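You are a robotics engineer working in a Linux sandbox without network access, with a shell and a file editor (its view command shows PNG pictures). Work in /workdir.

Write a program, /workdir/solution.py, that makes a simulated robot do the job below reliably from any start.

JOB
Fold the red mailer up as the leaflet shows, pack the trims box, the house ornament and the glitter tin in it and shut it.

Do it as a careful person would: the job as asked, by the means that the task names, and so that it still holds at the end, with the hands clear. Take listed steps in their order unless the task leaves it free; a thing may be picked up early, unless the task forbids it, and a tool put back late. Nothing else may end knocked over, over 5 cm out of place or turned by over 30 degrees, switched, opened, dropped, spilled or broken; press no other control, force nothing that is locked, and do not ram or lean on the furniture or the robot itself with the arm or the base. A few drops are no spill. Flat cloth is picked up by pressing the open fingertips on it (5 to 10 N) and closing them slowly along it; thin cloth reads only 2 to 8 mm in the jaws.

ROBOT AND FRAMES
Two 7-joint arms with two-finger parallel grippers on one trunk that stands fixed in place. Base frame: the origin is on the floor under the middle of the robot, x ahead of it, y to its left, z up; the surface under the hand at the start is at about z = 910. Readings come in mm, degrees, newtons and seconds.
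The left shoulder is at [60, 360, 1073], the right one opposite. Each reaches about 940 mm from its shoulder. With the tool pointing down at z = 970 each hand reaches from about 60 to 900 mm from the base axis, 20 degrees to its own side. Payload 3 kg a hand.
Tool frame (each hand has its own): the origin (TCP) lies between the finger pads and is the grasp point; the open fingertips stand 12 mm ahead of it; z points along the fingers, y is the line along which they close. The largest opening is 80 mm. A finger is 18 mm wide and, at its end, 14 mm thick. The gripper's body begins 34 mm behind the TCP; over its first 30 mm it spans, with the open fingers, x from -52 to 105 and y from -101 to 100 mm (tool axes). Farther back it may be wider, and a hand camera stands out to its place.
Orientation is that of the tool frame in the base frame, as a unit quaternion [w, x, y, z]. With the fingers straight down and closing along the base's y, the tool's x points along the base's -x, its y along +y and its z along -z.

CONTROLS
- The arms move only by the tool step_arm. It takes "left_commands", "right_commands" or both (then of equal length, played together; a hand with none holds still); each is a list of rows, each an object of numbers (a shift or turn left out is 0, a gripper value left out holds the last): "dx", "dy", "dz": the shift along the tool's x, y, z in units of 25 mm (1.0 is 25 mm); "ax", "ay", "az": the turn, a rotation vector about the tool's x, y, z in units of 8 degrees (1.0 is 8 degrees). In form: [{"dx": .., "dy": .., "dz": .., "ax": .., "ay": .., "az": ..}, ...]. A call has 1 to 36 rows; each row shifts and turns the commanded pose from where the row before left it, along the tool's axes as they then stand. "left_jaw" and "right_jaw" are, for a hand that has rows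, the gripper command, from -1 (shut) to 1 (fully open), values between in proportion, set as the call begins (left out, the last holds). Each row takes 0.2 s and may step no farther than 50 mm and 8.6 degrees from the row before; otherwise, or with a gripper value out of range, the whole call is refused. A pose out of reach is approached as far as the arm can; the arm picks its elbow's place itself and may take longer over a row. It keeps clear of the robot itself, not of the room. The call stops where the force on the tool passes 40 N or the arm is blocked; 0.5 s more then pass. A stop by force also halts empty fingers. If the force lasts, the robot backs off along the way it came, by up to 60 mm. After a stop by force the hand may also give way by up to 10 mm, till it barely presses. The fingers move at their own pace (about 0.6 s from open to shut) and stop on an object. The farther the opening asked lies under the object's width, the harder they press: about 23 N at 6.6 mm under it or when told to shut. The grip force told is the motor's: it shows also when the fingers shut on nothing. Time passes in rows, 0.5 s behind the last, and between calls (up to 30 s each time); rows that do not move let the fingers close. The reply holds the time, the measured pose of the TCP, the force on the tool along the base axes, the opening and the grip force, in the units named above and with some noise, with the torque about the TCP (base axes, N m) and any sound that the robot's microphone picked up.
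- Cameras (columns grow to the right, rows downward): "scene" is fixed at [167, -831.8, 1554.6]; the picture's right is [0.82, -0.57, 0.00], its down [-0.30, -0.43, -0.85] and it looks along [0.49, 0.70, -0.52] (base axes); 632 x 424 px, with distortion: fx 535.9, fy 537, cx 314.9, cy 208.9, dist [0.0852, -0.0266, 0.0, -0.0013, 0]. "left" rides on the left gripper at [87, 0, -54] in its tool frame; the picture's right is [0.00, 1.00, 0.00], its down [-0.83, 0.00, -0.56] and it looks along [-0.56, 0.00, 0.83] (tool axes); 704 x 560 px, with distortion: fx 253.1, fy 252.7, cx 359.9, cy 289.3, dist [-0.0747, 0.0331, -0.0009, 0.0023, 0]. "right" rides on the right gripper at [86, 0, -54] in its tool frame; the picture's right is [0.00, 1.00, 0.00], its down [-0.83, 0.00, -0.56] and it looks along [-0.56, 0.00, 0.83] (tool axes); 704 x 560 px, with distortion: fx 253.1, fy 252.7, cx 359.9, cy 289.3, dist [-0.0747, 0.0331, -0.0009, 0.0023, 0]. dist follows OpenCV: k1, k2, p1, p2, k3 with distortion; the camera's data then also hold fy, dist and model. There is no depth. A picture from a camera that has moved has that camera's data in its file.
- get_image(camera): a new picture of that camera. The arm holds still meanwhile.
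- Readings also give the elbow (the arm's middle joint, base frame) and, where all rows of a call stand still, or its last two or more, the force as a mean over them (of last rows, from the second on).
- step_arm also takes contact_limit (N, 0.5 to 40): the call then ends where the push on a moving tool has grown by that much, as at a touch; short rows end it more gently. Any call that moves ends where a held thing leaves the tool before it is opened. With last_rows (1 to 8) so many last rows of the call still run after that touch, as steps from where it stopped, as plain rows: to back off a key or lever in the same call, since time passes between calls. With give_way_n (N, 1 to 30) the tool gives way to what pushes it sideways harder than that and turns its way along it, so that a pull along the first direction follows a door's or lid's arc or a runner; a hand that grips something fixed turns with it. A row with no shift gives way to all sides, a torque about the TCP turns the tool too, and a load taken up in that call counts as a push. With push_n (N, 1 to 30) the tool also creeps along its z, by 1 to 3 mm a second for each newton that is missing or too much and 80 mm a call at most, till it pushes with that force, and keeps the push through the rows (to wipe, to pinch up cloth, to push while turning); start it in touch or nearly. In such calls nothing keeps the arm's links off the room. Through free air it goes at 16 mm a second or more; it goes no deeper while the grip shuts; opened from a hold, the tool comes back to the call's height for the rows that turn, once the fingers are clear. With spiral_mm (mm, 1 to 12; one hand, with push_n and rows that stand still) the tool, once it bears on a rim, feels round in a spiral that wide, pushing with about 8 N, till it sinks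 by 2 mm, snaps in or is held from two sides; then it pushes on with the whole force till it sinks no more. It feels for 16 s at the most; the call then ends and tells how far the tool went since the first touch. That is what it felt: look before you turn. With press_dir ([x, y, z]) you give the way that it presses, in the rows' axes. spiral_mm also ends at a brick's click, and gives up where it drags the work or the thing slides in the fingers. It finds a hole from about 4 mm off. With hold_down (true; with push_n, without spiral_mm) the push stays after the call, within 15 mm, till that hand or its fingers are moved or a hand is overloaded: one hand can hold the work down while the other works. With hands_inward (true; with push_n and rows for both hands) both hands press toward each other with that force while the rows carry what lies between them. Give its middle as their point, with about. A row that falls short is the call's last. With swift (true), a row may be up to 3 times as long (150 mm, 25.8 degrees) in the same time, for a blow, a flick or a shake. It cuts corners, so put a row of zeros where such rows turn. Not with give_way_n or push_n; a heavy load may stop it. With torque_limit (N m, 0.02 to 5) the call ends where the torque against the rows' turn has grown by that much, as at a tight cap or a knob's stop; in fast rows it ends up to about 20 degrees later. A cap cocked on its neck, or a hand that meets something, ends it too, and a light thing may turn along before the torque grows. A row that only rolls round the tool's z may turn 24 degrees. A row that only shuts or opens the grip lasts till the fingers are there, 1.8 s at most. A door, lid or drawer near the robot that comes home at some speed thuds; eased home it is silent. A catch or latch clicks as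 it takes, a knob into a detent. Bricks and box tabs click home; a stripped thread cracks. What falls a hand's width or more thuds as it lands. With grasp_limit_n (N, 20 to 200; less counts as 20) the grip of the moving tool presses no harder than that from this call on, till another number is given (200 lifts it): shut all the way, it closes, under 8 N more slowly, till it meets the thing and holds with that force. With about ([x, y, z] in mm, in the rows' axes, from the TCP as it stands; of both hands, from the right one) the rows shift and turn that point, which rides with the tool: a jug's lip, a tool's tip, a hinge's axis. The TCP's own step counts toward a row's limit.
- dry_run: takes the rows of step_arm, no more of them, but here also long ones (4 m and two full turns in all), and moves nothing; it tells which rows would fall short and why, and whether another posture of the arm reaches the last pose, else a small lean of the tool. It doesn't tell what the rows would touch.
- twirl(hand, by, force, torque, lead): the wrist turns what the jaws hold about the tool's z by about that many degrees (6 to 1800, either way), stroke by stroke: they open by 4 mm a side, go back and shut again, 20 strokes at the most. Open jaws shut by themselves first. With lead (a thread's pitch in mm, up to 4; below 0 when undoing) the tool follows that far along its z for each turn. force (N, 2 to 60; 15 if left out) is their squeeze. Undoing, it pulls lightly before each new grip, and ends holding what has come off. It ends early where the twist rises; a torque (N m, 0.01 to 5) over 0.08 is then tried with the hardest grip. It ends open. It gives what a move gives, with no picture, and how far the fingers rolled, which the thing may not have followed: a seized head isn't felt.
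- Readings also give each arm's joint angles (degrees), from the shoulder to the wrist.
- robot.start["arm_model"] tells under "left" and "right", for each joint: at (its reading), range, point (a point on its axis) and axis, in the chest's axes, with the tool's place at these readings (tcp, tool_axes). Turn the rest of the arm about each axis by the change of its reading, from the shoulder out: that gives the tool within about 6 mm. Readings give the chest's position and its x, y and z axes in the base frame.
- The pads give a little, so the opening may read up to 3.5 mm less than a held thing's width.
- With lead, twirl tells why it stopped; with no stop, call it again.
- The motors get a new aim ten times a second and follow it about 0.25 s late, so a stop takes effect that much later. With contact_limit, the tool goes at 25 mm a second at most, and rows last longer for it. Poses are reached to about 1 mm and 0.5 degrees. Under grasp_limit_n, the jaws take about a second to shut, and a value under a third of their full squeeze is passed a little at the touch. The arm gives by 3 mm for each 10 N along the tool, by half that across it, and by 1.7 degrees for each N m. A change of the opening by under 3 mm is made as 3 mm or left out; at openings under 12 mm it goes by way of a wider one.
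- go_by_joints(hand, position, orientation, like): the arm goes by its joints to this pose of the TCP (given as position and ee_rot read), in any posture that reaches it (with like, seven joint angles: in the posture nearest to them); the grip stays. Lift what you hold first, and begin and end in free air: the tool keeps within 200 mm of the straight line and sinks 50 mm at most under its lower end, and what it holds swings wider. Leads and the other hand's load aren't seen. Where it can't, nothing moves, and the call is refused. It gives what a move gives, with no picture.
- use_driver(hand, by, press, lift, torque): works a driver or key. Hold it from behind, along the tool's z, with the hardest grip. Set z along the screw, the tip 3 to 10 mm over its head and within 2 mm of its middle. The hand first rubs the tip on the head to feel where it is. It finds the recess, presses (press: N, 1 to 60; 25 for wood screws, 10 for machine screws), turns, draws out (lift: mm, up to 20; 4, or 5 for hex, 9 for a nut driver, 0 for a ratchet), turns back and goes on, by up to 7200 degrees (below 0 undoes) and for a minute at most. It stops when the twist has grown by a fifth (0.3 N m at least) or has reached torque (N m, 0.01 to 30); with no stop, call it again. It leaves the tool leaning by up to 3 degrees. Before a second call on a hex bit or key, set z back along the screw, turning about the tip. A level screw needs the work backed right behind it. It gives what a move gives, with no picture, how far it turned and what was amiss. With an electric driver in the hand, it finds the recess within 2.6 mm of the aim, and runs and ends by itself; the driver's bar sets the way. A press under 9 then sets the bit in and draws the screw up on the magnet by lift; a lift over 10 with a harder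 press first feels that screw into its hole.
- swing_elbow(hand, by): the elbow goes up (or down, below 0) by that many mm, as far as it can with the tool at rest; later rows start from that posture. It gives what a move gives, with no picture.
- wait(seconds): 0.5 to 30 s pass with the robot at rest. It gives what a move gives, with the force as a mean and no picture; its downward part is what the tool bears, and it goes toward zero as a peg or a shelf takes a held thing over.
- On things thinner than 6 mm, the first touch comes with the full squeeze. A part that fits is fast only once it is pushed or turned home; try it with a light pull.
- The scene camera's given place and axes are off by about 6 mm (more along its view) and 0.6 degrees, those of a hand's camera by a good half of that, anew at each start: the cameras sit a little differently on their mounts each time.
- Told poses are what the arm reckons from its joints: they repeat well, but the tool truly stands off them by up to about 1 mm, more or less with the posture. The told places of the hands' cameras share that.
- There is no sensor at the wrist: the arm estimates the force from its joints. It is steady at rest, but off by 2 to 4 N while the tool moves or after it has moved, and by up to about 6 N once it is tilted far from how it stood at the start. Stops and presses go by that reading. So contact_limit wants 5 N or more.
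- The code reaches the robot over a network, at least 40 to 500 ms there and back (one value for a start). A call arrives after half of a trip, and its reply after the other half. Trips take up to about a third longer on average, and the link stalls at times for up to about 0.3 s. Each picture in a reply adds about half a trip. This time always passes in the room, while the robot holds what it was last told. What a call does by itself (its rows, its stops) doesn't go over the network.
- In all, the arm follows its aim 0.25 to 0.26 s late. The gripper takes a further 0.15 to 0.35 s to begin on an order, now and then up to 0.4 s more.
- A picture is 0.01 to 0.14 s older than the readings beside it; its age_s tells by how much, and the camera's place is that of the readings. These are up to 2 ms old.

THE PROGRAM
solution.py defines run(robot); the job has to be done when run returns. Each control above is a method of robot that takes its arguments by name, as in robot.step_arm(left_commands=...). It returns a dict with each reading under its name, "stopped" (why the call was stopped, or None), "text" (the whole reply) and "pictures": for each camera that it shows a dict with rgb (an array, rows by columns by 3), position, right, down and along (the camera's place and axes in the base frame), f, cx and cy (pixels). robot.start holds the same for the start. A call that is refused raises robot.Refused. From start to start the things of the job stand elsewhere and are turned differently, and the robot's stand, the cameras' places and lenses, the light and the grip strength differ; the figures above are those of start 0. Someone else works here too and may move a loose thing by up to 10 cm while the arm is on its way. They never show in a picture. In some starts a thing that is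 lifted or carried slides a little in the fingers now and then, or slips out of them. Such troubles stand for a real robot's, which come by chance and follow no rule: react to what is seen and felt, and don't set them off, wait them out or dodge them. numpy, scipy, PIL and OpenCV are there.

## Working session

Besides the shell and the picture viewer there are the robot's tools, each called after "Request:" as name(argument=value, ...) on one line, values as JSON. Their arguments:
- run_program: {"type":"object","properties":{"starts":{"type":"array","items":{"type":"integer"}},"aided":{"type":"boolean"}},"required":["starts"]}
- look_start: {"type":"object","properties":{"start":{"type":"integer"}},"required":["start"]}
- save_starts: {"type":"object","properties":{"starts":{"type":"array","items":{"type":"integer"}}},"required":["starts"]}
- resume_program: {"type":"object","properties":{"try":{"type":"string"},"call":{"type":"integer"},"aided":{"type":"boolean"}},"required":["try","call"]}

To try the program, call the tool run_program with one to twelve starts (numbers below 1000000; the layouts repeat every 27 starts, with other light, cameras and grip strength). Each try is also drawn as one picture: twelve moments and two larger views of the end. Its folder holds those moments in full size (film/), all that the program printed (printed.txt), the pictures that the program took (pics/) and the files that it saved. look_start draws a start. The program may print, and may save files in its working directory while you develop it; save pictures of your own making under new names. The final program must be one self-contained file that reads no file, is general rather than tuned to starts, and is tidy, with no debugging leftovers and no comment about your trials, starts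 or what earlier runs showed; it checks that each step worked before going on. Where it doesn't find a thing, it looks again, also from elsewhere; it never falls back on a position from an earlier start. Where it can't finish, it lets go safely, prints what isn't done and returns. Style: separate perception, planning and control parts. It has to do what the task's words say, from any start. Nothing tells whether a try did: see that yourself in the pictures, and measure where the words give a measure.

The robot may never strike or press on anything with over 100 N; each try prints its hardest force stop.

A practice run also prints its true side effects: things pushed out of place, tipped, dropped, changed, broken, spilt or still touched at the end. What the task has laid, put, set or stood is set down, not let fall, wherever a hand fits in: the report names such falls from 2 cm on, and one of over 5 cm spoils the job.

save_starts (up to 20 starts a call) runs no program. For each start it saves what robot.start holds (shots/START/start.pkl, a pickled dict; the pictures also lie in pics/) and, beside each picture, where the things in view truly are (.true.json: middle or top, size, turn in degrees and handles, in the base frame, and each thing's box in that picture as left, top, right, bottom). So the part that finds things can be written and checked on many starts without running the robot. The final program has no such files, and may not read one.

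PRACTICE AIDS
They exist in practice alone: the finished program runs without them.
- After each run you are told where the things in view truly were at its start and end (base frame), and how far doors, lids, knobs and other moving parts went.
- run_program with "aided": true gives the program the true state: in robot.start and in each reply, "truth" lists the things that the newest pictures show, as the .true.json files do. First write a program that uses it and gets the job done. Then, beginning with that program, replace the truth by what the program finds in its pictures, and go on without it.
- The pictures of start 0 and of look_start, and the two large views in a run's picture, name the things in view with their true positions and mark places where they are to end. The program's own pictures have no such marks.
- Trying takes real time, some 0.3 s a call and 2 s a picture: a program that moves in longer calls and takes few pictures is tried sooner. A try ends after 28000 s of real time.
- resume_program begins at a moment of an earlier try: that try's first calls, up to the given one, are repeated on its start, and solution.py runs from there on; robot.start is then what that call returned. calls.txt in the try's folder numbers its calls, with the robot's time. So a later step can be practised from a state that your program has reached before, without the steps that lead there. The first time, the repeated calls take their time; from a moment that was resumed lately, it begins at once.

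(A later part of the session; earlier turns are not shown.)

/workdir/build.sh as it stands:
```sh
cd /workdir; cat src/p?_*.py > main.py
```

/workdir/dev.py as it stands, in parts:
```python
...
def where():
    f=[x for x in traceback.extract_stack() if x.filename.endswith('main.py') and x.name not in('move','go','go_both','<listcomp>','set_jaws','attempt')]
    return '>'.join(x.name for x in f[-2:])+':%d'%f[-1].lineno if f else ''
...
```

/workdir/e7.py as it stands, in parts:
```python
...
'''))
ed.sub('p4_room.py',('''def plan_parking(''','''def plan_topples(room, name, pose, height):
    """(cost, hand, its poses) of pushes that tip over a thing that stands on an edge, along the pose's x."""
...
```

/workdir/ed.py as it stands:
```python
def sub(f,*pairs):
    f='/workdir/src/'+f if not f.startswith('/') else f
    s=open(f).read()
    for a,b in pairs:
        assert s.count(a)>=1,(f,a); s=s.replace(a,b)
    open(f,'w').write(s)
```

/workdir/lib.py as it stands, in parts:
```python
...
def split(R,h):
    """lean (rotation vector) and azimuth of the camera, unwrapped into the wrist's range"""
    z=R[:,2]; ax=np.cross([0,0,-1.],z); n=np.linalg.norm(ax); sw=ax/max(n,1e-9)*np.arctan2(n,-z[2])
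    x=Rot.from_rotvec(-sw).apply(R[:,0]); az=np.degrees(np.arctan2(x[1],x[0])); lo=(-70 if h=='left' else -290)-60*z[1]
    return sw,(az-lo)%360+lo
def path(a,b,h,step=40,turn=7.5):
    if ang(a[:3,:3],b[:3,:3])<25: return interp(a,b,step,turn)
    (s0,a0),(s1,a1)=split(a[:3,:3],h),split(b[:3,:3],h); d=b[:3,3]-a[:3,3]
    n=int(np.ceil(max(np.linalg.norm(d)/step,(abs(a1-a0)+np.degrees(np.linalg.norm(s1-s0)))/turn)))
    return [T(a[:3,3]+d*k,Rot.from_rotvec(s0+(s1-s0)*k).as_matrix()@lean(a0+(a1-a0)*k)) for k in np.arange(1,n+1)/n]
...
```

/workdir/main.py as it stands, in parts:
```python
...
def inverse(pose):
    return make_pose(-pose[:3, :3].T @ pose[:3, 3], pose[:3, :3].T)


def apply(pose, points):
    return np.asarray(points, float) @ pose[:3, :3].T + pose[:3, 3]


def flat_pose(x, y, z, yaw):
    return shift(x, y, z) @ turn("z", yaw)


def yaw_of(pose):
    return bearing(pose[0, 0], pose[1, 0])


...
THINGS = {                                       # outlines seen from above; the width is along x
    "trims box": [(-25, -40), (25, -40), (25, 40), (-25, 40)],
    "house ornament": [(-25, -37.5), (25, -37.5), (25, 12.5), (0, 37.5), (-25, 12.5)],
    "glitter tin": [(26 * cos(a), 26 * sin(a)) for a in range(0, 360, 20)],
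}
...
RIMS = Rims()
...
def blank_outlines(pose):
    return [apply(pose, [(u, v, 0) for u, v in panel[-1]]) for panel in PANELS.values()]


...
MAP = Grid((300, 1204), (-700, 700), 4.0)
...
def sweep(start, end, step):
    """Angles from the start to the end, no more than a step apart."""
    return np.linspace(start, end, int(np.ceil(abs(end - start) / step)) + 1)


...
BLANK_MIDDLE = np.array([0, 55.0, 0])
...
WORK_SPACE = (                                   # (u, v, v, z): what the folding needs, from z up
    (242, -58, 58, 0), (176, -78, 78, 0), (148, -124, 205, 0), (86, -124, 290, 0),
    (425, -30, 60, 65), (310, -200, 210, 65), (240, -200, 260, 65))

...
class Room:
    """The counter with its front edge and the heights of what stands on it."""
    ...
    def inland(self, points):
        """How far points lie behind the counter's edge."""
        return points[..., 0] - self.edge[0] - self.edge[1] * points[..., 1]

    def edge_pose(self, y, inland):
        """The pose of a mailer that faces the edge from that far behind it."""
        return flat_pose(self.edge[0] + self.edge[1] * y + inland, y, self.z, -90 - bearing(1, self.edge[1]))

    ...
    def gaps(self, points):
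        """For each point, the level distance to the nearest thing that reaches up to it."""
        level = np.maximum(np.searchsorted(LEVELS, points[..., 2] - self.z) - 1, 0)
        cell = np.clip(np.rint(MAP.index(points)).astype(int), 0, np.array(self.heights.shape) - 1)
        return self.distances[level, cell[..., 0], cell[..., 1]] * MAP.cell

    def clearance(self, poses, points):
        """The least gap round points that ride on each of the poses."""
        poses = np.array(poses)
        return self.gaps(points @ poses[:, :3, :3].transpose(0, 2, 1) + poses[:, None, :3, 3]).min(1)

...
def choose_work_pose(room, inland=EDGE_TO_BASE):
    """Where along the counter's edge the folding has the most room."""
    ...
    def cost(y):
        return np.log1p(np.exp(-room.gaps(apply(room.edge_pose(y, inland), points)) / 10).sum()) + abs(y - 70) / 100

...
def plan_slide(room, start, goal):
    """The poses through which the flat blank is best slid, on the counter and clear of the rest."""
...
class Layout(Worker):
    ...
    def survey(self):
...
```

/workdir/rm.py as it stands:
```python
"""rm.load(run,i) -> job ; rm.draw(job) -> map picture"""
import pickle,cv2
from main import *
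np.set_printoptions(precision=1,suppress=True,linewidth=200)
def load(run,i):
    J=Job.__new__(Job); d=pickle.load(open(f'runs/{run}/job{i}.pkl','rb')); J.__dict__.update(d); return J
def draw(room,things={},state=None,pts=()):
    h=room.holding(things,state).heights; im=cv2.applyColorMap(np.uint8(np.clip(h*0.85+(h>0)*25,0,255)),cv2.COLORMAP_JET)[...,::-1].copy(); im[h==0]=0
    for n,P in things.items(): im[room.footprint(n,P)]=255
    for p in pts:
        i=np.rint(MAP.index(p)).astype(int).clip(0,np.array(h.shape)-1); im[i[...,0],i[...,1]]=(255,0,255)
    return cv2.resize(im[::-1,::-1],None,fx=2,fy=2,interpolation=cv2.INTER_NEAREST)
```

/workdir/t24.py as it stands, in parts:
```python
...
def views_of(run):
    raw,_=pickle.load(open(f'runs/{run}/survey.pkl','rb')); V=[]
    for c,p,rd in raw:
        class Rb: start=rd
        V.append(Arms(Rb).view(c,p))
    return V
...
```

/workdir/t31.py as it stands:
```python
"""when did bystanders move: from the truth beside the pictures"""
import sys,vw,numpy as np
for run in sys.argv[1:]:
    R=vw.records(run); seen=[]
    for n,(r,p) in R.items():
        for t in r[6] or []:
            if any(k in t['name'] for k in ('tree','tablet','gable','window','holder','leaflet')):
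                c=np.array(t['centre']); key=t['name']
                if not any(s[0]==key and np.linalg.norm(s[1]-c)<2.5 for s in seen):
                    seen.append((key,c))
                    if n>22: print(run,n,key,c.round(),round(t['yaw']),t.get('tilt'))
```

```bash
cd /workdir && cat > t33.py <<'E'
"""dataset of rooms + true bystanders"""
import pickle,glob,os,sys
from main import *
import rm
D={}
for f in sorted(glob.glob('runs/*/job1.pkl')):
    run=f.split('/')[1]
    if int(run[:3])<98 or not os.path.exists(f'runs/{run}/survey.pkl'): continue
    J=rm.load(run,1); raw,allt=pickle.load(open(f'runs/{run}/survey.pkl','rb'))
    B=[]
    for t in allt:
        if 'mailer' in t['name'] or t['name'] in THINGS or 'centre' not in t: continue
        if not any(b['name']==t['name'] and np.linalg.norm(np.subtract(b['centre'],t['centre']))<3 for b in B): B.append(t)
    D[run]=dict(heights=J.room.heights,z=J.room.z,edge=J.room.edge,mailer=J.world.mailer,things=J.world.things,wp=J.work_pose,B=B)
pickle.dump(D,open('rooms.pkl','wb'))
print(len(D)); 
for b in D['133_start77']['B']: print(b)
for b in D['133_start73']['B']: print(b['name'],b['centre'],b['size'],b['yaw'])
print(sorted({(b['name'],tuple(np.round(b['size']))) for d in D.values() for b in d['B']}))
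E
python t33.py
```

```text
73
{'name': 'snowy tree', 'centre': [618.0, -310.0, 957.0], 'size': [36.0, 36.0, 95.0], 'yaw': -90.0, 'tilt': 0, 'foot_top_z': [910.0, 1005.0]}
{'name': 'blue window gable', 'centre': [531.0, -379.0, 975.0], 'size': [88.0, 6.0, 118.0], 'yaw': -135.0, 'tilt': 0, 'foot_top_z': [916.0, 1034.0]}
{'name': 'red door gable', 'centre': [502.0, -350.0, 975.0], 'size': [88.0, 6.0, 118.0], 'yaw': -135.0, 'tilt': 0, 'foot_top_z': [916.0, 1034.0]}
{'name': 'snowy tree', 'centre': [565.0, -257.0, 957.0], 'size': [36.0, 36.0, 95.0], 'yaw': -90.0, 'tilt': 0, 'foot_top_z': [910.0, 1005.0]}
{'name': 'window wall', 'centre': [472.0, -320.0, 949.0], 'size': [96.0, 6.0, 66.0], 'yaw': -135.0, 'tilt': 0, 'foot_top_z': [916.0, 982.0]}
{'name': 'window wall', 'centre': [442.0, -290.0, 949.0], 'size': [96.0, 6.0, 66.0], 'yaw': -135.0, 'tilt': 0, 'foot_top_z': [916.0, 982.0]}
{'name': 'wall holder', 'centre': [487.0, -335.0, 919.0], 'size': [116.0, 165.0, 18.0], 'yaw': -135.0, 'tilt': 0, 'foot_top_z': [910.0, 928.0]}
{'name': 'dishwasher tablet', 'centre': [620.0, 460.0, 917.0], 'size': [36.0, 26.0, 14.0], 'yaw': -66.0, 'tilt': 0, 'foot_top_z': [910.0, 924.0]}
{'name': 'dishwasher tablet', 'centre': [635.0, 520.0, 917.0], 'size': [36.0, 26.0, 14.0], 'yaw': -78.0, 'tilt': 0, 'foot_top_z': [910.0, 924.0]}
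{'name': 'dishwasher tablet', 'centre': [620.0, 580.0, 917.0], 'size': [36.0, 26.0, 14.0], 'yaw': -90.0, 'tilt': 0, 'foot_top_z': [910.0, 924.0]}
snowy tree [565.0, -307.0, 957.0] [36.0, 36.0, 95.0] -90.0
window wall [442.0, -340.0, 949.0] [96.0, 6.0, 66.0] -135.0
window wall [472.0, -370.0, 949.0] [96.0, 6.0, 66.0] -135.0
red door gable [502.0, -400.0, 975.0] [88.0, 6.0, 118.0] -135.0
snowy tree [618.0, -360.0, 957.0] [36.0, 36.0, 95.0] -90.0
blue window gable [531.0, -429.0, 975.0] [88.0, 6.0, 118.0] -135.0
wall holder [487.0, -385.0, 919.0] [116.0, 165.0, 18.0] -135.0
dishwasher tablet [620.0, 410.0, 917.0] [36.0, 26.0, 14.0] -66.0
dishwasher tablet [635.0, 470.0, 917.0] [36.0, 26.0, 14.0] -78.0Traceback (most recent call last):
  File "/workdir/t33.py", line 18, in <module>
    for b in D['133_start73']['B']: print(b['name'],b['centre'],b['size'],b['yaw'])
                                                                ~^^^^^^^^
KeyError: 'size'
```

```bash
cd /workdir && cat > t34.py <<'E'
import pickle,numpy as np
from main import *
D=pickle.load(open('rooms.pkl','rb'))
print({str(b) for d in D.values() for b in d['B'] if 'size' not in b}.pop())
print(sorted({(b['name'],tuple(np.round(b['size']))) for d in D.values() for b in d['B'] if 'size' in b}))
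for r,d in sorted(D.items(),key=lambda x:int(x[0].split('start')[1])%27):
    tr=[b['centre'] for b in d['B'] if 'tree' in b['name']]; tb=[b['centre'] for b in d['B'] if 'tablet' in b['name']]; ho=[b['centre'] for b in d['B'] if 'holder' in b['name']]
    print(int(r.split('start')[1])%27,r,'edge %.0f'%d['edge'][0],'y=%d'%d['wp'][1,3],'mailer',np.round([*d['mailer'][:2,3],yaw_of(d['mailer'])]).astype(int),'tree',max(tr,key=lambda c:c[1])[:2] if tr else None,'holder',ho[0][:2] if ho else None,'tab',min(tb,key=lambda c:c[1])[:2] if tb else None)
E
python t34.py
```

```text
{'name': 'dishwasher program dial', 'centre': [503.0, 365.0, 797.0], 'handles': [[500.0, 365.0, 797.0]], 'moves': 'turns', 'axis': [1.0, 0.0, 0.0], 'pivot': [514.0, 365.0, 797.0], 'now': 0.0, 'shut_open': [0.0, 240.0]}
[('blue window gable', (np.float64(88.0), np.float64(6.0), np.float64(118.0))), ('church base', (np.float64(240.0), np.float64(150.0), np.float64(82.0))), ('dishwasher tablet', (np.float64(36.0), np.float64(26.0), np.float64(14.0))), ('leaflet', (np.float64(420.0), np.float64(193.0), np.float64(265.0))), ('red door gable', (np.float64(88.0), np.float64(6.0), np.float64(118.0))), ('snowy tree', (np.float64(36.0), np.float64(36.0), np.float64(95.0))), ('wall holder', (np.float64(116.0), np.float64(165.0), np.float64(18.0))), ('window wall', (np.float64(96.0), np.float64(6.0), np.float64(66.0)))]
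0 102_start27 edge 406 y=70 mailer [593 109 -67] tree [515.0, -307.0] holder [437.0, -385.0] tab [570.0, 410.0]
0 105_start27 edge 406 y=70 mailer [593 109 -67] tree [515.0, -307.0] holder [437.0, -385.0] tab [570.0, 410.0]
0 108_start27 edge 406 y=70 mailer [593 109 -67] tree [515.0, -307.0] holder [437.0, -385.0] tab [570.0, 410.0]
0 133_start81 edge 407 y=140 mailer [593 109 -66] tree [515.0, -307.0] holder [437.0, -385.0] tab [570.0, 410.0]
1 098_start1 edge 505 y=60 mailer [614  41 -70] tree [615.0, -407.0] holder None tab [670.0, 310.0]
1 119_start55 edge 506 y=60 mailer [615  41 -70] tree [615.0, -407.0] holder [537.0, -485.0] tab [670.0, 310.0]
1 133_start82 edge 507 y=60 mailer [615  42 -70] tree [615.0, -407.0] holder None tab [670.0, 310.0]
2 108_start2 edge 458 y=150 mailer [630 125 -92] tree [565.0, -257.0] holder [487.0, -335.0] tab [620.0, 460.0]
2 133_start83 edge 456 y=140 mailer [628 127 -92] tree [565.0, -257.0] holder [487.0, -335.0] tab [620.0, 460.0]
3 105_start3 edge 457 y=100 mailer [545  33 -87] tree [565.0, -357.0] holder [487.0, -435.0] tab [620.0, 360.0]
3 108_start3 edge 457 y=100 mailer [545  33 -87] tree [565.0, -357.0] holder [487.0, -435.0] tab [620.0, 360.0]
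4 098_start4 edge 506 y=145 mailer [635 121 -96] tree [615.0, -307.0] holder [537.0, -385.0] tab [670.0, 410.0]
4 109_start31 edge 504 y=155 mailer [635 120 -96] tree [615.0, -307.0] holder [537.0, -385.0] tab [670.0, 410.0]
5 098_start5 edge 457 y=130 mailer [684  63  21] tree [565.0, -307.0] holder [487.0, -385.0] tab [620.0, 410.0]
5 109_start32 edge 457 y=140 mailer [683  62  21] tree [565.0, -307.0] holder [487.0, -385.0] tab [620.0, 410.0]
6 098_start6 edge 456 y=140 mailer [607  74  34] tree [565.0, -307.0] holder [487.0, -385.0] tab [620.0, 410.0]
6 109_start33 edge 455 y=155 mailer [606  72  34] tree [565.0, -307.0] holder [487.0, -385.0] tab [620.0, 410.0]
6 129_start60 edge 457 y=150 mailer [606  74  34] tree [565.0, -307.0] holder [487.0, -385.0] tab [620.0, 410.0]
7 105_start7 edge 457 y=100 mailer [661 101 -70] tree [565.0, -357.0] holder None tab [620.0, 360.0]
7 129_start61 edge 458 y=100 mailer [663  99 -70] tree [565.0, -357.0] holder [487.0, -435.0] tab [620.0, 360.0]
8 098_start8 edge 507 y=155 mailer [592 111 -81] tree [615.0, -307.0] holder [537.0, -385.0] tab [670.0, 410.0]
8 109_start35 edge 507 y=140 mailer [592 110 -81] tree [615.0, -307.0] holder [537.0, -385.0] tab [670.0, 410.0]
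8 129_start62 edge 508 y=140 mailer [593 110 -81] tree [615.0, -307.0] holder [537.0, -385.0] tab [670.0, 410.0]
9 098_start9 edge 459 y=180 mailer [558 136 -86] tree [565.0, -257.0] holder [487.0, -335.0] tab [620.0, 460.0]
9 109_start36 edge 459 y=180 mailer [559 134 -87] tree [565.0, -257.0] holder [487.0, -335.0] tab [620.0, 460.0]
9 129_start63 edge 457 y=180 mailer [557 134 -87] tree [565.0, -257.0] holder [487.0, -335.0] tab [620.0, 460.0]
10 105_start10 edge 504 y=200 mailer [ 643  163 -100] tree [615.0, -257.0] holder [537.0, -335.0] tab [670.0, 460.0]
10 106_start10 edge 504 y=200 mailer [ 643  163 -100] tree [615.0, -257.0] holder [537.0, -335.0] tab [670.0, 460.0]
10 108_start10 edge 505 y=200 mailer [ 643  163 -100] tree [615.0, -257.0] holder [537.0, -335.0] tab [670.0, 460.0]
10 129_start64 edge 507 y=195 mailer [ 644  162 -100] tree [615.0, -257.0] holder [537.0, -335.0] tab [670.0, 460.0]
11 100_start11 edge 457 y=195 mailer [ 644  201 -108] tree [565.0, -257.0] holder [487.0, -335.0] tab [620.0, 460.0]
11 109_start38 edge 459 y=195 mailer [ 645  201 -108] tree [565.0, -257.0] holder [487.0, -335.0] tab [620.0, 460.0]
11 129_start65 edge 458 y=195 mailer [ 644  200 -108] tree [565.0, -257.0] holder None tab [620.0, 460.0]
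12 100_start12 edge 458 y=180 mailer [ 626  159 -101] tree [565.0, -257.0] holder [487.0, -335.0] tab [620.0, 460.0]
12 106_start12 edge 458 y=180 mailer [ 626  158 -101] tree [565.0, -257.0] holder [487.0, -335.0] tab [620.0, 460.0]
12 109_start39 edge 457 y=195 mailer [ 626  158 -101] tree [565.0, -257.0] holder None tab [620.0, 460.0]
12 129_start66 edge 458 y=180 mailer [ 625  159 -101] tree [565.0, -257.0] holder [487.0, -335.0] tab [620.0, 460.0]
13 100_start13 edge 506 y=155 mailer [664 126 -57] tree [615.0, -307.0] holder [537.0, -385.0] tab [670.0, 410.0]
13 108_start13 edge 506 y=155 mailer [664 126 -57] tree [615.0, -307.0] holder [537.0, -385.0] tab [670.0, 410.0]
13 129_start67 edge 506 y=185 mailer [664 127 -57] tree [615.0, -307.0] holder None tab [670.0, 410.0]
14 100_start14 edge 456 y=70 mailer [ 617   53 -106] tree [565.0, -357.0] holder [487.0, -435.0] tab [620.0, 360.0]
14 109_start41 edge 456 y=80 mailer [ 617   53 -106] tree [565.0, -357.0] holder None tab [620.0, 360.0]
14 129_start68 edge 457 y=80 mailer [ 618   52 -106] tree [565.0, -357.0] holder [487.0, -435.0] tab [620.0, 360.0]
15 098_start15 edge 556 y=155 mailer [728 102  65] tree [665.0, -307.0] holder [587.0, -385.0] tab [720.0, 410.0]
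15 108_start15 edge 556 y=155 mailer [728 102  65] tree [665.0, -307.0] holder [587.0, -385.0] tab [720.0, 410.0]
15 129_start69 edge 555 y=155 mailer [727 102  65] tree [665.0, -307.0] holder [587.0, -385.0] tab [720.0, 410.0]
16 105_start16 edge 406 y=55 mailer [607  13 -52] tree [515.0, -407.0] holder None tab [570.0, 310.0]
16 129_start70 edge 406 y=45 mailer [606  13 -52] tree [515.0, -407.0] holder [437.0, -485.0] tab [570.0, 310.0]
17 100_start17 edge 407 y=95 mailer [666  77 -53] tree [515.0, -357.0] holder None tab [570.0, 360.0]
17 109_start44 edge 407 y=100 mailer [665  76 -53] tree [515.0, -357.0] holder None tab [570.0, 360.0]
17 129_start71 edge 406 y=90 mailer [666  75 -53] tree [515.0, -357.0] holder None tab [570.0, 360.0]
18 100_start18 edge 457 y=180 mailer [577 135 -74] tree [565.0, -257.0] holder [487.0, -335.0] tab [620.0, 460.0]
18 109_start45 edge 457 y=195 mailer [577 135 -74] tree [565.0, -257.0] holder [487.0, -335.0] tab [620.0, 460.0]
18 133_start72 edge 457 y=180 mailer [577 135 -74] tree [565.0, -257.0] holder None tab [620.0, 460.0]
19 100_start19 edge 457 y=155 mailer [ 688  215 -141] tree [565.0, -307.0] holder [487.0, -385.0] tab [620.0, 410.0]
19 109_start46 edge 456 y=145 mailer [ 687  216 -141] tree [565.0, -307.0] holder [487.0, -385.0] tab [620.0, 410.0]
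19 133_start73 edge 456 y=140 mailer [ 687  214 -141] tree [565.0, -307.0] holder [487.0, -385.0] tab [620.0, 410.0]
20 100_start20 edge 456 y=140 mailer [583 140 -72] tree [565.0, -307.0] holder [487.0, -385.0] tab [620.0, 410.0]
20 109_start47 edge 455 y=140 mailer [582 140 -72] tree [565.0, -307.0] holder [487.0, -385.0] tab [620.0, 410.0]
20 133_start74 edge 456 y=140 mailer [583 140 -72] tree [565.0, -307.0] holder None tab [620.0, 410.0]
21 105_start21 edge 506 y=140 mailer [ 641   96 -112] tree [615.0, -307.0] holder [537.0, -385.0] tab [670.0, 410.0]
21 133_start75 edge 507 y=140 mailer [ 642   97 -111] tree [615.0, -307.0] holder [537.0, -385.0] tab [670.0, 410.0]
22 098_start22 edge 456 y=60 mailer [646 -16   2] tree [565.0, -407.0] holder None tab [620.0, 310.0]
22 133_start76 edge 457 y=60 mailer [647 -15   2] tree [565.0, -407.0] holder None tab [620.0, 310.0]
23 105_start23 edge 458 y=190 mailer [629 182 -97] tree [565.0, -257.0] holder [487.0, -335.0] tab [620.0, 460.0]
23 119_start50 edge 456 y=195 mailer [627 181 -98] tree [565.0, -257.0] holder None tab [620.0, 460.0]
23 133_start77 edge 457 y=90 mailer [628 180 -97] tree [565.0, -257.0] holder [487.0, -335.0] tab [620.0, 460.0]
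24 105_start24 edge 507 y=195 mailer [681 165  37] tree [615.0, -257.0] holder [537.0, -335.0] tab [670.0, 460.0]
24 133_start78 edge 506 y=195 mailer [682 167  37] tree [615.0, -257.0] holder [537.0, -335.0] tab [670.0, 460.0]
25 108_start25 edge 456 y=195 mailer [533 156 -90] tree [565.0, -257.0] holder [487.0, -335.0] tab [620.0, 460.0]
25 133_start79 edge 457 y=195 mailer [533 156 -90] tree [565.0, -257.0] holder [487.0, -335.0] tab [620.0, 460.0]
26 108_start26 edge 410 y=75 mailer [ 615  129 -149] tree [515.0, -357.0] holder None tab [570.0, 360.0]
26 133_start80 edge 408 y=80 mailer [ 615  127 -149] tree [515.0, -357.0] holder [437.0, -435.0] tab [570.0, 360.0]
```

```bash
cd /workdir && cat > t35.py <<'E'
import pickle,numpy as np
from main import *
D=pickle.load(open('rooms.pkl','rb'))
for r,d in sorted(D.items(),key=lambda x:int(x[0].split('start')[1])%27):
    tr=[b['centre'] for b in d['B'] if 'tree' in b['name']]; tb=[b['centre'] for b in d['B'] if 'tablet' in b['name']]
    t=max(tr,key=lambda c:c[1]); o=[]
    H=d['heights']
    for c in [t]+sorted(tb,key=lambda c:c[1]):
        m=np.hypot(MAP.x-c[0],MAP.y-c[1])<26
        o.append('%3d/%3d'%(H[m].max(),np.percentile(H[m],60)))
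    # spurious stuff between
    m=(MAP.y>t[1]+45)&(MAP.y<min(c[1] for c in tb)-45)&(MAP.x>d['edge'][0])&(MAP.x<d['edge'][0]+330)
    print(int(r.split('start')[1])%27,r,'y=%d'%d['wp'][1,3],*o,'| between: n>0 %d n>24 %d n>60 %d max %d'%((H[m]>0).sum(),(H[m]>24).sum(),(H[m]>60).sum(),H[m].max()))
E
python t35.py
```

```text
0 102_start27 y=70 500/150  85/ 40 110/ 40  85/ 40 | between: n>0 0 n>24 0 n>60 0 max 0
0 105_start27 y=70 500/150  85/ 40 110/ 40  85/ 40 | between: n>0 0 n>24 0 n>60 0 max 0
0 108_start27 y=70 150/110  85/ 40 110/ 40  85/ 40 | between: n>0 0 n>24 0 n>60 0 max 0
0 133_start81 y=140 110/ 85  60/ 40 110/ 40  40/ 40 | between: n>0 0 n>24 0 n>60 0 max 0
1 098_start1 y=60 500/  0  60/ 40  40/ 40  40/ 40 | between: n>0 0 n>24 0 n>60 0 max 0
1 119_start55 y=60 110/  0  60/ 40  40/ 40  40/ 40 | between: n>0 0 n>24 0 n>60 0 max 0
1 133_start82 y=60 110/  0  60/ 40  60/ 40  40/ 40 | between: n>0 0 n>24 0 n>60 0 max 0
2 108_start2 y=150 110/  0  85/ 40 110/ 40 | between: n>0 0 n>24 0 n>60 0 max 0
2 133_start83 y=140 150/  0  60/ 40 500/ 40 500/ 40 | between: n>0 0 n>24 0 n>60 0 max 0
3 105_start3 y=100 260/110  60/ 40  85/ 40 | between: n>0 0 n>24 0 n>60 0 max 0
3 108_start3 y=100 110/ 60  60/ 40  85/ 40  85/ 60 | between: n>0 0 n>24 0 n>60 0 max 0
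4 098_start4 y=145 500/150  60/ 40  60/ 40 | between: n>0 0 n>24 0 n>60 0 max 0
4 109_start31 y=155 150/ 94  60/ 40  40/ 40  60/ 40 | between: n>0 0 n>24 0 n>60 0 max 0
5 098_start5 y=130 500/110  60/ 60 110/ 40  85/ 40 | between: n>0 0 n>24 0 n>60 0 max 0
5 109_start32 y=140 110/  0  60/ 40  60/ 40  60/ 40 | between: n>0 0 n>24 0 n>60 0 max 0
6 098_start6 y=140 500/110  60/ 40  60/ 40  60/ 40 | between: n>0 3 n>24 0 n>60 0 max 24
6 109_start33 y=155 150/110  60/ 40  40/ 40  85/ 40 | between: n>0 0 n>24 0 n>60 0 max 0
6 129_start60 y=150 150/110  60/ 40  60/ 40  60/ 40 | between: n>0 0 n>24 0 n>60 0 max 0
7 105_start7 y=100 500/ 85  60/ 40  60/ 40  60/ 40 | between: n>0 0 n>24 0 n>60 0 max 0
7 129_start61 y=100 150/110  60/ 40  60/ 40  40/ 40 | between: n>0 0 n>24 0 n>60 0 max 0
8 098_start8 y=155 500/500  60/ 40  60/ 40 | between: n>0 0 n>24 0 n>60 0 max 0
8 109_start35 y=140 150/  0  60/ 40  60/ 40  85/ 40 | between: n>0 0 n>24 0 n>60 0 max 0
8 129_start62 y=140 110/ 85  60/ 40  60/ 40  40/ 40 | between: n>0 0 n>24 0 n>60 0 max 0
9 098_start9 y=180 200/ 85  60/ 40 110/ 40 | between: n>0 0 n>24 0 n>60 0 max 0
9 109_start36 y=180 110/ 60  60/ 40 110/ 40  85/ 40 | between: n>0 0 n>24 0 n>60 0 max 0
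9 129_start63 y=180 110/  0  60/ 40 110/ 40  60/ 40 | between: n>0 0 n>24 0 n>60 0 max 0
10 105_start10 y=200 500/150  60/ 40  60/ 40 | between: n>0 22 n>24 10 n>60 10 max 500
10 106_start10 y=200 500/110  60/ 40  60/ 40  85/ 40 | between: n>0 23 n>24 12 n>60 12 max 500
10 108_start10 y=200 150/110  60/ 40  60/ 40  85/ 40 | between: n>0 23 n>24 12 n>60 12 max 500
10 129_start64 y=195 110/  0  60/ 40  60/ 40  40/ 40 | between: n>0 7 n>24 7 n>60 7 max 500
11 100_start11 y=195 500/150  60/ 40  60/ 40  60/ 40 | between: n>0 0 n>24 0 n>60 0 max 0
11 109_start38 y=195 150/110  60/ 40  60/ 40  40/ 40 | between: n>0 0 n>24 0 n>60 0 max 0
11 129_start65 y=195 110/110  60/ 40  60/ 40  60/ 40 | between: n>0 0 n>24 0 n>60 0 max 0
12 100_start12 y=180 500/500  60/ 40 110/ 40 | between: n>0 0 n>24 0 n>60 0 max 0
12 106_start12 y=180 500/110  60/ 40  85/ 40 110/ 40 | between: n>0 0 n>24 0 n>60 0 max 0
12 109_start39 y=195 150/110  60/ 40 110/ 40  40/ 40 | between: n>0 0 n>24 0 n>60 0 max 0
12 129_start66 y=180 110/110  60/ 40 110/ 40  60/ 40 | between: n>0 0 n>24 0 n>60 0 max 0
13 100_start13 y=155 500/500  60/ 40  60/ 40  40/ 40 | between: n>0 2 n>24 0 n>60 0 max 12
13 108_start13 y=155 200/110  60/ 40  40/ 40  40/ 40 | between: n>0 0 n>24 0 n>60 0 max 0
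13 129_start67 y=185 200/110  60/ 40  40/ 40  40/ 40 | between: n>0 30 n>24 10 n>60 10 max 150
14 100_start14 y=70 500/500 150/ 40 110/ 40 | between: n>0 0 n>24 0 n>60 0 max 0
14 109_start41 y=80 150/110  60/ 40  85/ 40  60/ 40 | between: n>0 0 n>24 0 n>60 0 max 0
14 129_start68 y=80 110/110  60/ 40 110/ 40  85/ 40 | between: n>0 0 n>24 0 n>60 0 max 0
15 098_start15 y=155 500/110  60/ 40  60/ 40  60/ 40 | between: n>0 0 n>24 0 n>60 0 max 0
15 108_start15 y=155 110/110  60/ 40  60/ 40  60/ 40 | between: n>0 0 n>24 0 n>60 0 max 0
15 129_start69 y=155 110/110  60/ 40  40/ 40  60/ 40 | between: n>0 0 n>24 0 n>60 0 max 0
16 105_start16 y=55 260/200  85/ 40 150/ 40  85/ 40 | between: n>0 0 n>24 0 n>60 0 max 0
16 129_start70 y=45 110/110  60/ 40 110/ 40  40/ 40 | between: n>0 0 n>24 0 n>60 0 max 0
17 100_start17 y=95 260/  0  60/ 40  60/ 24  60/ 40 | between: n>0 0 n>24 0 n>60 0 max 0
17 109_start44 y=100 200/110  85/  0 110/ 40  40/ 40 | between: n>0 0 n>24 0 n>60 0 max 0
17 129_start71 y=90 110/110  60/ 40  60/ 40  40/ 40 | between: n>0 0 n>24 0 n>60 0 max 0
18 100_start18 y=180 150/ 69  60/ 40  85/ 40 | between: n>0 0 n>24 0 n>60 0 max 0
18 109_start45 y=195 150/ 33  60/ 40 110/ 40  85/ 40 | between: n>0 0 n>24 0 n>60 0 max 0
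18 133_start72 y=180 110/ 85  60/ 40  85/ 40  85/ 40 | between: n>0 0 n>24 0 n>60 0 max 0
19 100_start19 y=155 500/200  60/ 40  60/ 40  40/ 40 | between: n>0 5 n>24 0 n>60 0 max 24
19 109_start46 y=145 110/  0  60/ 40  60/ 40  40/ 40 | between: n>0 0 n>24 0 n>60 0 max 0
19 133_start73 y=140 150/110  60/ 40  60/ 40  40/ 40 | between: n>0 0 n>24 0 n>60 0 max 0
20 100_start20 y=140 500/110  60/ 40  60/ 40  85/ 40 | between: n>0 0 n>24 0 n>60 0 max 0
20 109_start47 y=140 110/  0  60/ 40  60/ 40  85/ 40 | between: n>0 0 n>24 0 n>60 0 max 0
20 133_start74 y=140 110/110  60/ 40  60/ 40  40/ 40 | between: n>0 0 n>24 0 n>60 0 max 0
21 105_start21 y=140 500/  0  60/ 40  85/ 40 | between: n>0 0 n>24 0 n>60 0 max 0
21 133_start75 y=140 110/110  60/ 40 110/ 40 110/ 60 | between: n>0 0 n>24 0 n>60 0 max 0
22 098_start22 y=60 500/ 85  60/ 40  40/ 40  40/ 40 | between: n>0 0 n>24 0 n>60 0 max 0
22 133_start76 y=60 150/110  60/ 40  60/ 40  40/ 40 | between: n>0 0 n>24 0 n>60 0 max 0
23 105_start23 y=190 500/200  60/ 40 110/ 40 110/ 40 | between: n>0 0 n>24 0 n>60 0 max 0
23 119_start50 y=195 150/110  60/ 40  60/ 40  40/ 40 | between: n>0 0 n>24 0 n>60 0 max 0
23 133_start77 y=90 150/110  85/ 40 110/ 40 110/ 60 | between: n>0 0 n>24 0 n>60 0 max 0
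24 105_start24 y=195 500/110  60/ 40  60/ 40  85/ 40 | between: n>0 0 n>24 0 n>60 0 max 0
24 133_start78 y=195 110/110  60/ 40  60/ 40  85/ 40 | between: n>0 0 n>24 0 n>60 0 max 0
25 108_start25 y=195 110/  0  60/ 40  60/ 40  85/ 40 | between: n>0 0 n>24 0 n>60 0 max 0
25 133_start79 y=195 110/  0  60/ 40  40/ 40  60/ 40 | between: n>0 0 n>24 0 n>60 0 max 0
26 108_start26 y=75 150/  0  60/ 40 110/ 40  40/ 40 | between: n>0 0 n>24 0 n>60 0 max 0
26 133_start80 y=80 150/ 85  60/ 40 110/ 40  40/ 40 | between: n>0 0 n>24 0 n>60 0 max 0
```

```bash
cd /workdir && cat > t36.py <<'E'
import pickle,numpy as np
from main import *
D=pickle.load(open('rooms.pkl','rb'))
def pts(WS): return np.array([(a, b, z) for u, v0, v1, z in WS for a in sweep(-u, u, 14) for b in sweep(v0, v1, 14)])
low=pts(WORK_SPACE[:4]); hi=pts(WORK_SPACE[4:]); hi2=hi+(0,0,25)
rows=[]
for r,d in sorted(D.items(),key=lambda x:int(x[0].split('start')[1])%27):
    if int(r[:3])<108: continue
    room=Room(d['heights'],d['z'],d['edge']); ty=max(b['centre'][1] for b in d['B'] if 'tree' in b['name'])
    ys=np.arange(0,201,5)
    S=lambda P:np.array([np.exp(-room.gaps(apply(room.edge_pose(y,93),P))/10).sum() for y in ys])
    a,b,c=S(low),S(hi),S(hi2); reg=abs(ys-70)/100
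    opts=[np.log1p(a+b)+reg, np.log1p(a+c)+reg, np.log1p(a+0.2*b+c)+reg/2, (a+0.2*b+c)/5+reg,(a+0.1*b+c)/3+reg, (a+c)/3+reg,(a+c)/10+reg]
    row=[ys[np.argmin(o)]-ty for o in opts]; rows.append(row)
    print(int(r.split('start')[1])%27,r,int(ty),*[int(x) for x in row])
    if r in('133_start77','108_start27'): print(np.round(a[::3]),np.round(b[::3]),np.round(c[::3]),sep='\n')
print(np.min(rows,0),np.max(rows,0))
E
python t36.py
```

```text
0 108_start27 -307 377 447 447 447 447 447 447
[ 0.  0.  0.  0.  0.  0.  0.  0.  0.  1.  3.  6.  8. 10.]
[72. 60. 47. 40. 34. 29. 27. 26. 23. 19. 17. 21. 26. 32.]
[64. 52. 40. 33. 29. 23. 20. 17. 13.  9.  7.  9. 13. 17.]
0 133_start81 -307 447 447 447 447 447 447 447
1 119_start55 -407 467 467 467 467 467 467 467
1 133_start82 -407 467 467 452 467 452 452 467
2 108_start2 -257 407 397 417 417 427 427 417
2 133_start83 -257 397 437 437 452 452 452 437
3 108_start3 -357 457 457 457 457 457 457 457
4 109_start31 -307 462 457 462 457 457 457 447
5 109_start32 -307 447 447 447 447 447 447 447
6 109_start33 -307 462 462 467 467 467 462 462
6 129_start60 -307 457 457 462 462 462 462 447
7 129_start61 -357 457 457 457 457 457 457 457
8 109_start35 -307 447 447 457 457 457 457 447
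8 129_start62 -307 447 447 447 447 447 447 447
9 109_start36 -257 437 447 447 447 452 447 447
9 129_start63 -257 437 447 452 452 452 452 442
10 108_start10 -257 457 457 457 457 457 457 457
10 129_start64 -257 452 452 452 452 452 452 452
11 109_start38 -257 452 452 452 452 452 452 452
11 129_start65 -257 452 452 452 452 452 452 452
12 109_start39 -257 452 452 452 452 452 452 452
12 129_start66 -257 437 452 452 452 452 452 452
13 108_start13 -307 462 462 462 462 462 462 462
13 129_start67 -307 492 492 492 492 492 492 477
14 109_start41 -357 437 457 457 457 457 457 452
14 129_start68 -357 437 432 452 452 452 452 437
15 108_start15 -307 462 462 462 462 462 462 447
15 129_start69 -307 462 462 462 462 462 462 447
16 129_start70 -407 452 452 452 452 452 452 452
17 109_start44 -357 457 457 457 457 457 457 457
17 129_start71 -357 447 447 447 447 447 447 447
18 109_start45 -257 452 452 452 452 452 452 452
18 133_start72 -257 437 452 452 452 452 452 452
19 109_start46 -307 452 452 452 452 452 452 442
19 133_start73 -307 447 447 462 462 462 462 447
20 109_start47 -307 447 447 462 447 447 447 447
20 133_start74 -307 447 447 447 447 447 447 447
21 133_start75 -307 447 447 447 447 452 447 447
22 133_start76 -407 467 467 467 467 467 467 467
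23 119_start50 -257 452 452 452 452 452 452 452
23 133_start77 -257 347 452 452 452 452 452 452
[10.  4.  2.  1.  1.  0.  0.  0.  0.  0.  0.  0.  1.  2.]
[128. 110.  95.  81.  70.  58.  47.  41.  36.  34.  31.  28.  24.  23.]
[116.  99.  85.  73.  62.  50.  40.  35.  28.  23.  19.  15.  10.   7.]
24 133_start78 -257 452 452 452 452 452 452 452
25 108_start25 -257 452 452 452 452 452 452 452
25 133_start79 -257 452 452 452 452 452 452 442
26 108_start26 -357 432 432 442 442 442 442 432
26 133_start80 -357 437 442 452 452 452 447 442
[347. 397. 417. 417. 427. 427. 417.] [492. 492. 492. 492. 492. 492. 477.]
```

```bash
cd /workdir && python - <<'E'
import ed
ed.sub('p4_room.py',("(425, -30, 60, 65), (310, -200, 210, 65), (240, -200, 260, 65))","(425, -30, 60, 90), (310, -200, 210, 90), (240, -200, 260, 90))"),
("return np.log1p(np.exp(-room.gaps(apply(room.edge_pose(y, inland), points)) / 10).sum()) + abs(y - 70) / 100","return np.exp(-room.gaps(apply(room.edge_pose(y, inland), points)) / 10).sum() + abs(y - 70) / 10"))
E
bash build.sh; cat > t37.py <<'E'
import pickle,numpy as np,sys,time
from main import *
D=pickle.load(open('rooms.pkl','rb'))
rim=np.column_stack([RIMS.points, np.zeros(len(RIMS.points))])[RIMS.cut]
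def truegap(poses,B):
    """least true distance (negative: inside the blank) per bystander"""
    out={}
    outl=[np.float32(o[:,:2]) for o in blank_outlines(np.eye(4))]
    for b in B:
        if 'size' not in b or b['foot_top_z'][0]>912: continue
        sx,sy,_=np.array(b['size'])/2
        P=apply(flat_pose(*b['centre'][:2],910,b['yaw']),[(x,y,0) for x in sweep(-sx,sx,6) for y in sweep(-sy,sy,6) if abs(x)>sx-1 or abs(y)>sy-1])
        g=1e9
        for T in poses:
            q=apply(inverse(T),P)[:,:2]
            if np.abs(q).max(1).min()>380: continue
            dd=np.linalg.norm(q[:,None]-rim[None,:,:2],axis=2).min(1)
            ins=np.array([any(cv2.pointPolygonTest(o,tuple(map(float,p)),False)>0 for o in outl) for p in q]) if dd.min()<60 else np.zeros(len(q),bool)
            g=min(g,np.where(ins,-dd,dd).min())
        k=b['name'].split()[-1]; out[k]=min(out.get(k,1e9),g)
    return out
if __name__=='__main__':
  for r,d in sorted(D.items(),key=lambda x:int(x[0].split('start')[1])%27):
    if int(r[:3])<109: continue
    room=Room(d['heights'],d['z'],d['edge']); wp=choose_work_pose(room); t=time.time()
    path=plan_slide(room,d['mailer'],wp); t=time.time()-t
    mids=np.array([apply(p,BLANK_MIDDLE) for p in path])
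    g=truegap(path,d['B']); g0=truegap(path[:1],d['B']); g1=truegap(path[-1:],d['B']); k=min(g,key=g.get)
    print(int(r.split('start')[1])%27,r,'yaw %d'%yaw_of(d['mailer']),'n',len(path),'len %d'%np.linalg.norm(np.diff(mids,axis=0),axis=1).sum(),'inland %d'%room.inland(mids).min(),'maxx %d'%mids[:,0].max(),k,'%d (start %d end %d)'%(g[k],g0[k],g1[k]),'map %d'%room.clearance(path,rim).min(),'t %.1f'%t)
E
python t37.py
```

```text
0 133_start81 yaw -66 n 9 len 88 inland 148 maxx 643 tablet 21 (start 50 end 21) map 14 t 0.1
1 119_start55 yaw -69 n 8 len 35 inland 136 maxx 666 tablet 13 (start 71 end 13) map 4 t 0.1
1 133_start82 yaw -69 n 8 len 35 inland 136 maxx 666 tablet 13 (start 71 end 13) map 4 t 0.1
2 133_start83 yaw -91 n 10 len 100 inland 148 maxx 683 tablet 28 (start 72 end 28) map 22 t 0.1
4 109_start31 yaw -96 n 5 len 83 inland 127 maxx 689 tablet 21 (start 31 end 21) map 22 t 0.1
5 109_start32 yaw 20 n 38 len 64 inland 148 maxx 663 tablet 21 (start 42 end 21) map 11 t 0.3
6 109_start33 yaw 33 n 43 len 67 inland 119 maxx 603 tablet 16 (start 71 end 16) map 8 t 0.3
6 129_start60 yaw 33 n 43 len 35 inland 118 maxx 604 tablet 20 (start 69 end 21) map 12 t 0.3
7 129_start61 yaw -70 n 11 len 178 inland 116 maxx 714 tablet 3 (start 3 end 16) map 4 t 0.1
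8 109_start35 yaw -80 n 5 len 22 inland 139 maxx 654 tablet 21 (start 75 end 21) map 16 t 0.0
8 129_start62 yaw -80 n 5 len 23 inland 138 maxx 656 tablet 20 (start 73 end 20) map 14 t 0.1
9 109_start36 yaw -86 n 6 len 52 inland 148 maxx 613 tablet 19 (start 68 end 19) map 16 t 0.1
9 129_start63 yaw -86 n 6 len 48 inland 148 maxx 612 tablet 24 (start 68 end 24) map 20 t 0.1
10 129_start64 yaw -99 n 7 len 91 inland 132 maxx 697 tablet 18 (start 37 end 18) map 12 t 0.1
11 109_start38 yaw -107 n 9 len 153 inland 140 maxx 697 tablet 17 (start 33 end 17) map 12 t 0.1
11 129_start65 yaw -107 n 9 len 153 inland 140 maxx 696 tablet 17 (start 31 end 17) map 12 t 0.1
12 109_start39 yaw -101 n 9 len 111 inland 147 maxx 679 tablet 19 (start 39 end 19) map 14 t 0.1
12 129_start66 yaw -101 n 9 len 110 inland 148 maxx 679 tablet 20 (start 37 end 20) map 14 t 0.1
13 129_start67 yaw -57 n 12 len 116 inland 118 maxx 710 tablet 9 (start 70 end 9) map 0 t 0.1
14 109_start41 yaw -106 n 9 len 109 inland 147 maxx 669 tablet 19 (start 49 end 19) map 11 t 0.1
14 129_start68 yaw -105 n 8 len 78 inland 148 maxx 670 tablet 25 (start 50 end 28) map 20 t 0.1
15 129_start69 yaw 65 n 53 len 106 inland 82 maxx 703 tablet 22 (start 76 end 22) map 16 t 0.4
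16 129_start70 yaw -52 n 14 len 96 inland 148 maxx 649 tablet 20 (start 89 end 20) map 14 t 0.1
17 109_start44 yaw -52 n 14 len 155 inland 148 maxx 709 tablet 17 (start 45 end 17) map 14 t 0.1
17 129_start71 yaw -52 n 15 len 157 inland 148 maxx 709 tablet 21 (start 46 end 21) map 16 t 0.1
18 109_start45 yaw -74 n 7 len 52 inland 148 maxx 630 tablet 19 (start 84 end 19) map 25 t 0.1
18 133_start72 yaw -74 n 7 len 51 inland 148 maxx 629 tablet 19 (start 84 end 19) map 14 t 0.1
19 109_start46 yaw -140 n 19 len 187 inland 130 maxx 721 tablet 18 (start 50 end 26) map 16 t 0.1
19 133_start73 yaw -141 n 19 len 186 inland 130 maxx 721 tablet 16 (start 52 end 21) map 11 t 0.1
20 109_start47 yaw -71 n 8 len 35 inland 148 maxx 634 tablet 22 (start 59 end 22) map 14 t 0.1
20 133_start74 yaw -72 n 7 len 47 inland 141 maxx 635 tablet 21 (start 58 end 21) map 11 t 0.1
21 133_start75 yaw -111 n 9 len 105 inland 127 maxx 693 tablet 21 (start 57 end 21) map 16 t 0.1
22 133_start76 yaw 1 n 32 len 68 inland 148 maxx 644 tablet 13 (start 17 end 13) map 4 t 0.2
23 119_start50 yaw -97 n 8 len 102 inland 147 maxx 681 tablet 15 (start 15 end 19) map 12 t 0.1
23 133_start77 yaw -97 n 8 len 101 inland 147 maxx 682 tablet 15 (start 15 end 18) map 12 t 0.1
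24 133_start78 yaw 36 n 44 len 94 inland 128 maxx 654 tablet 19 (start 28 end 19) map 12 t 0.3
25 133_start79 yaw -90 n 4 len 34 inland 131 maxx 604 tablet 24 (start 57 end 24) map 20 t 0.0
26 133_start80 yaw -149 n 21 len 135 inland 148 maxx 643 tablet 23 (start 81 end 23) map 16 t 0.2
```

```bash
cd /workdir && awk '/== 1 /,/== 2 /' runs/133_start73/log.txt | cut -c1-210 | sed 's/| \[.*//' | head -70; python t31.py 133_start73; ls runs/133_start73/pics | head -50 | tr '\n' ' '
```

```text
== 1 lay the blank out call 19 t=22
  .#21 t=42 stand_by>travel:1795 l p[ 430  389 1201] F[ 1  0 -1] w79.9 g0  
  .#24 t=48 pick_up>come_over:1908 r p[ 596 -100 1022] F[0 1 0] w70.0 g0  
 #25 glitter tin True [ 600 -101   -3] err (array([ -1.1,   0. ,   0. , -30.1]), 0) [264.8 191.5   9. ]
  .#27 t=50 pick_up>grip:1938 r p[ 598 -101  960] F[ 0  0 -2] w70.0 g0  
  .#28 t=52 pick_up>grip:1939 r p[ 600 -101  926] F[-2 -1 -1] w70.0 g0  
  .#29 t=54 pick_up>grip:1940 r p[ 600 -101  926] F[-2 -1 -1] w50.0 g41  HELD[-0.6  0.3  6.2] tilt 1 
  .#30 MOVED glitter tin [ 601 -101  920 -153] -> [ 600 -101  952 -153    1] since 29
  .#30 t=55 pick_up>grip:1941 r p[ 599 -101  958] F[ 1  1 -2] w50.0 g41  HELD[-0.8  0.1  6.2] tilt 1 
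  .#34 MOVED glitter tin [ 600 -101  952 -153] -> [ 656 -140  952 -150    2] since 30
  .#34 t=58 park>carry:1996 r p[ 655 -140  959] F[ 1  0 -2] w50.0 g41  HELD[-0.6 -0.2  6.7] tilt 2 
  .#35 MOVED glitter tin [ 656 -140  952 -150] -> [ 657 -140  921 -150    1] since 34
  .#35 t=60 lay_out>park:2011 r p[ 656 -140  928] F[0 0 1] w50.0 g41  HELD[-0.6  0.5  6.5] tilt 1 
  .#36 t=61 lay_out>park:2012 r p[ 656 -140  928] F[0 0 1] w70.0 g0  
  .#38 t=63 park>come_over:1908 r p[ 653 -140 1022] F[ 1  0 -2] w70.0 g0  
 #39 glitter tin True [ 656 -140    0] err (array([ -1.3,   0.2,   0. , -30.3]), 0) [245.6 257.    9. ]
  .#41 t=67 overlook>travel:1795 r p[ 626   21 1136] F[0 1 1] w70.0 g0 l p[ 626  322 1136] F[0 0 0] w79.9 g0  
  .#46 t=71 lay_out>slide:2063 r p[534 151 984] F[0 0 0] w30.0 g0 l p[832 249 986] F[ 1 -2  0] w29.8 g0  
 #48 check slide>check_place:1731 0.88 [ 0.6  0.7 -0.2]
  .#50 t=73 lay_out>slide:2067 r p[534 151 930] F[-2  1 -1] w30.0 g0 l p[832 249 932] F[ 0 -1  2] w29.8 g0  
  .#51 t=74 lay_out>slide:2068 r p[535 151 925] F[0 0 1] w30.0 g0 l p[833 248 927] F[ 4 -1  2] w29.7 g0  
  .#52 t=75 lay_out>slide:2069 r p[541 150 925] F[-1 -1  0] w30.0 g0 l p[827 249 927] F[2 0 3] w30.0 g1  
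  .#54 MOVED red mailer [ 687  215  911 -141] -> [ 568  185  911 -106    0] since 52
  .#54 t=83 lay_out>slide:2070 r p[471 -23 924] F[-1  1  2] w30.0 g0 l p[614 242 928] F[ 1 -1  6] w29.5 g0  
  .#56 MOVED red mailer [ 568  185  911 -106] -> [575 200 911 -99   0] since 54
  .#56 t=85 lay_out>slide:2070 r p[506 -14 924] F[-6 -3  7] w30.0 g0 l p[609 269 928] F[ 3 -1  6] w29.5 g0  
  .#57 t=86 lay_out>slide:2072 r p[507 -16 929] F[-2 -2  0] w30.0 g0 l p[610 271 932] F[ 1 -1  2] w29.8 g0  
  .#59 t=87 lay_out>slide:2074 r p[506 -15 984] F[0 0 0] w30.0 g0 l p[611 271 988] F[ 2 -1  0] w29.8 g0  
  .#61 t=92 overlook>travel:1795 r p[ 590  -12 1135] F[ 1  0 -2] w30.0 g0 l p[ 590  289 1136] F[ 1 -1  0] w29.8 g0  
  .#66 t=97 lay_out>slide:2063 r p[595  36 984] F[ 0 -1  1] w30.0 g0 l p[526 344 984] F[ 0 -1  0] w29.8 g0  
 #68 check slide>check_place:1731 0.89 [ 0.3  0.2 -0.1]
  .#69 t=99 lay_out>slide:2067 r p[596  36 929] F[ 0 -1 -1] w30.0 g0 l p[526 344 930] F[1 0 2] w29.8 g0  
  .#70 t=100 lay_out>slide:2068 r p[597  36 925] F[1 0 0] w30.0 g0 l p[527 344 925] F[0 0 4] w29.7 g0  
  .#71 t=101 lay_out>slide:2069 r p[594  41 925] F[ 0 -1  1] w30.1 g0 l p[530 339 924] F[1 2 3] w30.0 g1  
  .#73 MOVED red mailer [576 200 911 -99] -> [550 139 911 -90   0] since 71
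  .#73 t=106 lay_out>slide:2070 r p[592 -14 925] F[ 0 -4  1] w30.1 g0 l p[485 270 924] F[-1  1  3] w29.8 g0  
  .#74 t=107 lay_out>slide:2072 r p[592 -15 931] F[-1 -2 -1] w30.0 g0 l p[483 272 929] F[ 0 -2  1] w29.8 g0  
  .#75 t=108 lay_out>slide:2074 r p[593 -16 985] F[ 1  0 -1] w30.0 g0 l p[483 272 984] F[ 0 -1  0] w29.8 g0  
  .#77 t=113 overlook>travel:1795 r p[ 591  -10 1136] F[0 0 0] w30.0 g0 l p[ 589  291 1135] F[2 0 2] w29.8 g0  
== 2 raise the front wall call 79 t=113
133_start73 25 snowy tree [ 565. -307.  957.] -90 0
133_start73 25 snowy tree [ 618. -360.  957.] -90 0
133_start73 67 dishwasher tablet [549. 437. 917.] -101 0
133_start73 85 dishwasher tablet [546. 437. 917.] -106 0
133_start73 460 leaflet [ 935. -348. 1043.] -83 0
000_left.json 000_left.png 000_right.json 000_right.png 000_scene.json 000_scene.png 003_right.json 003_right.png 004_left.json 004_left.png 008_right.json 008_right.png 009_left.json 009_left.png 012_right.json 012_right.png 013_left.json 013_left.png 015_scene.json 015_scene.png 019_right.json 019_right.png 022_right.json 022_right.png 030_right.json 030_right.png 046_right.json 046_right.png 050_right.json 050_right.png 051_left.json 051_left.png 055_right.json 055_right.png 056_left.json 056_left.png 073_right.json 073_right.png 074_left.json 074_left.png 078_right.json 078_right.png 079_left.json 079_left.png 092_right.json 092_right.png 093_left.json 093_left.png 100_right.json 100_right.png 
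```

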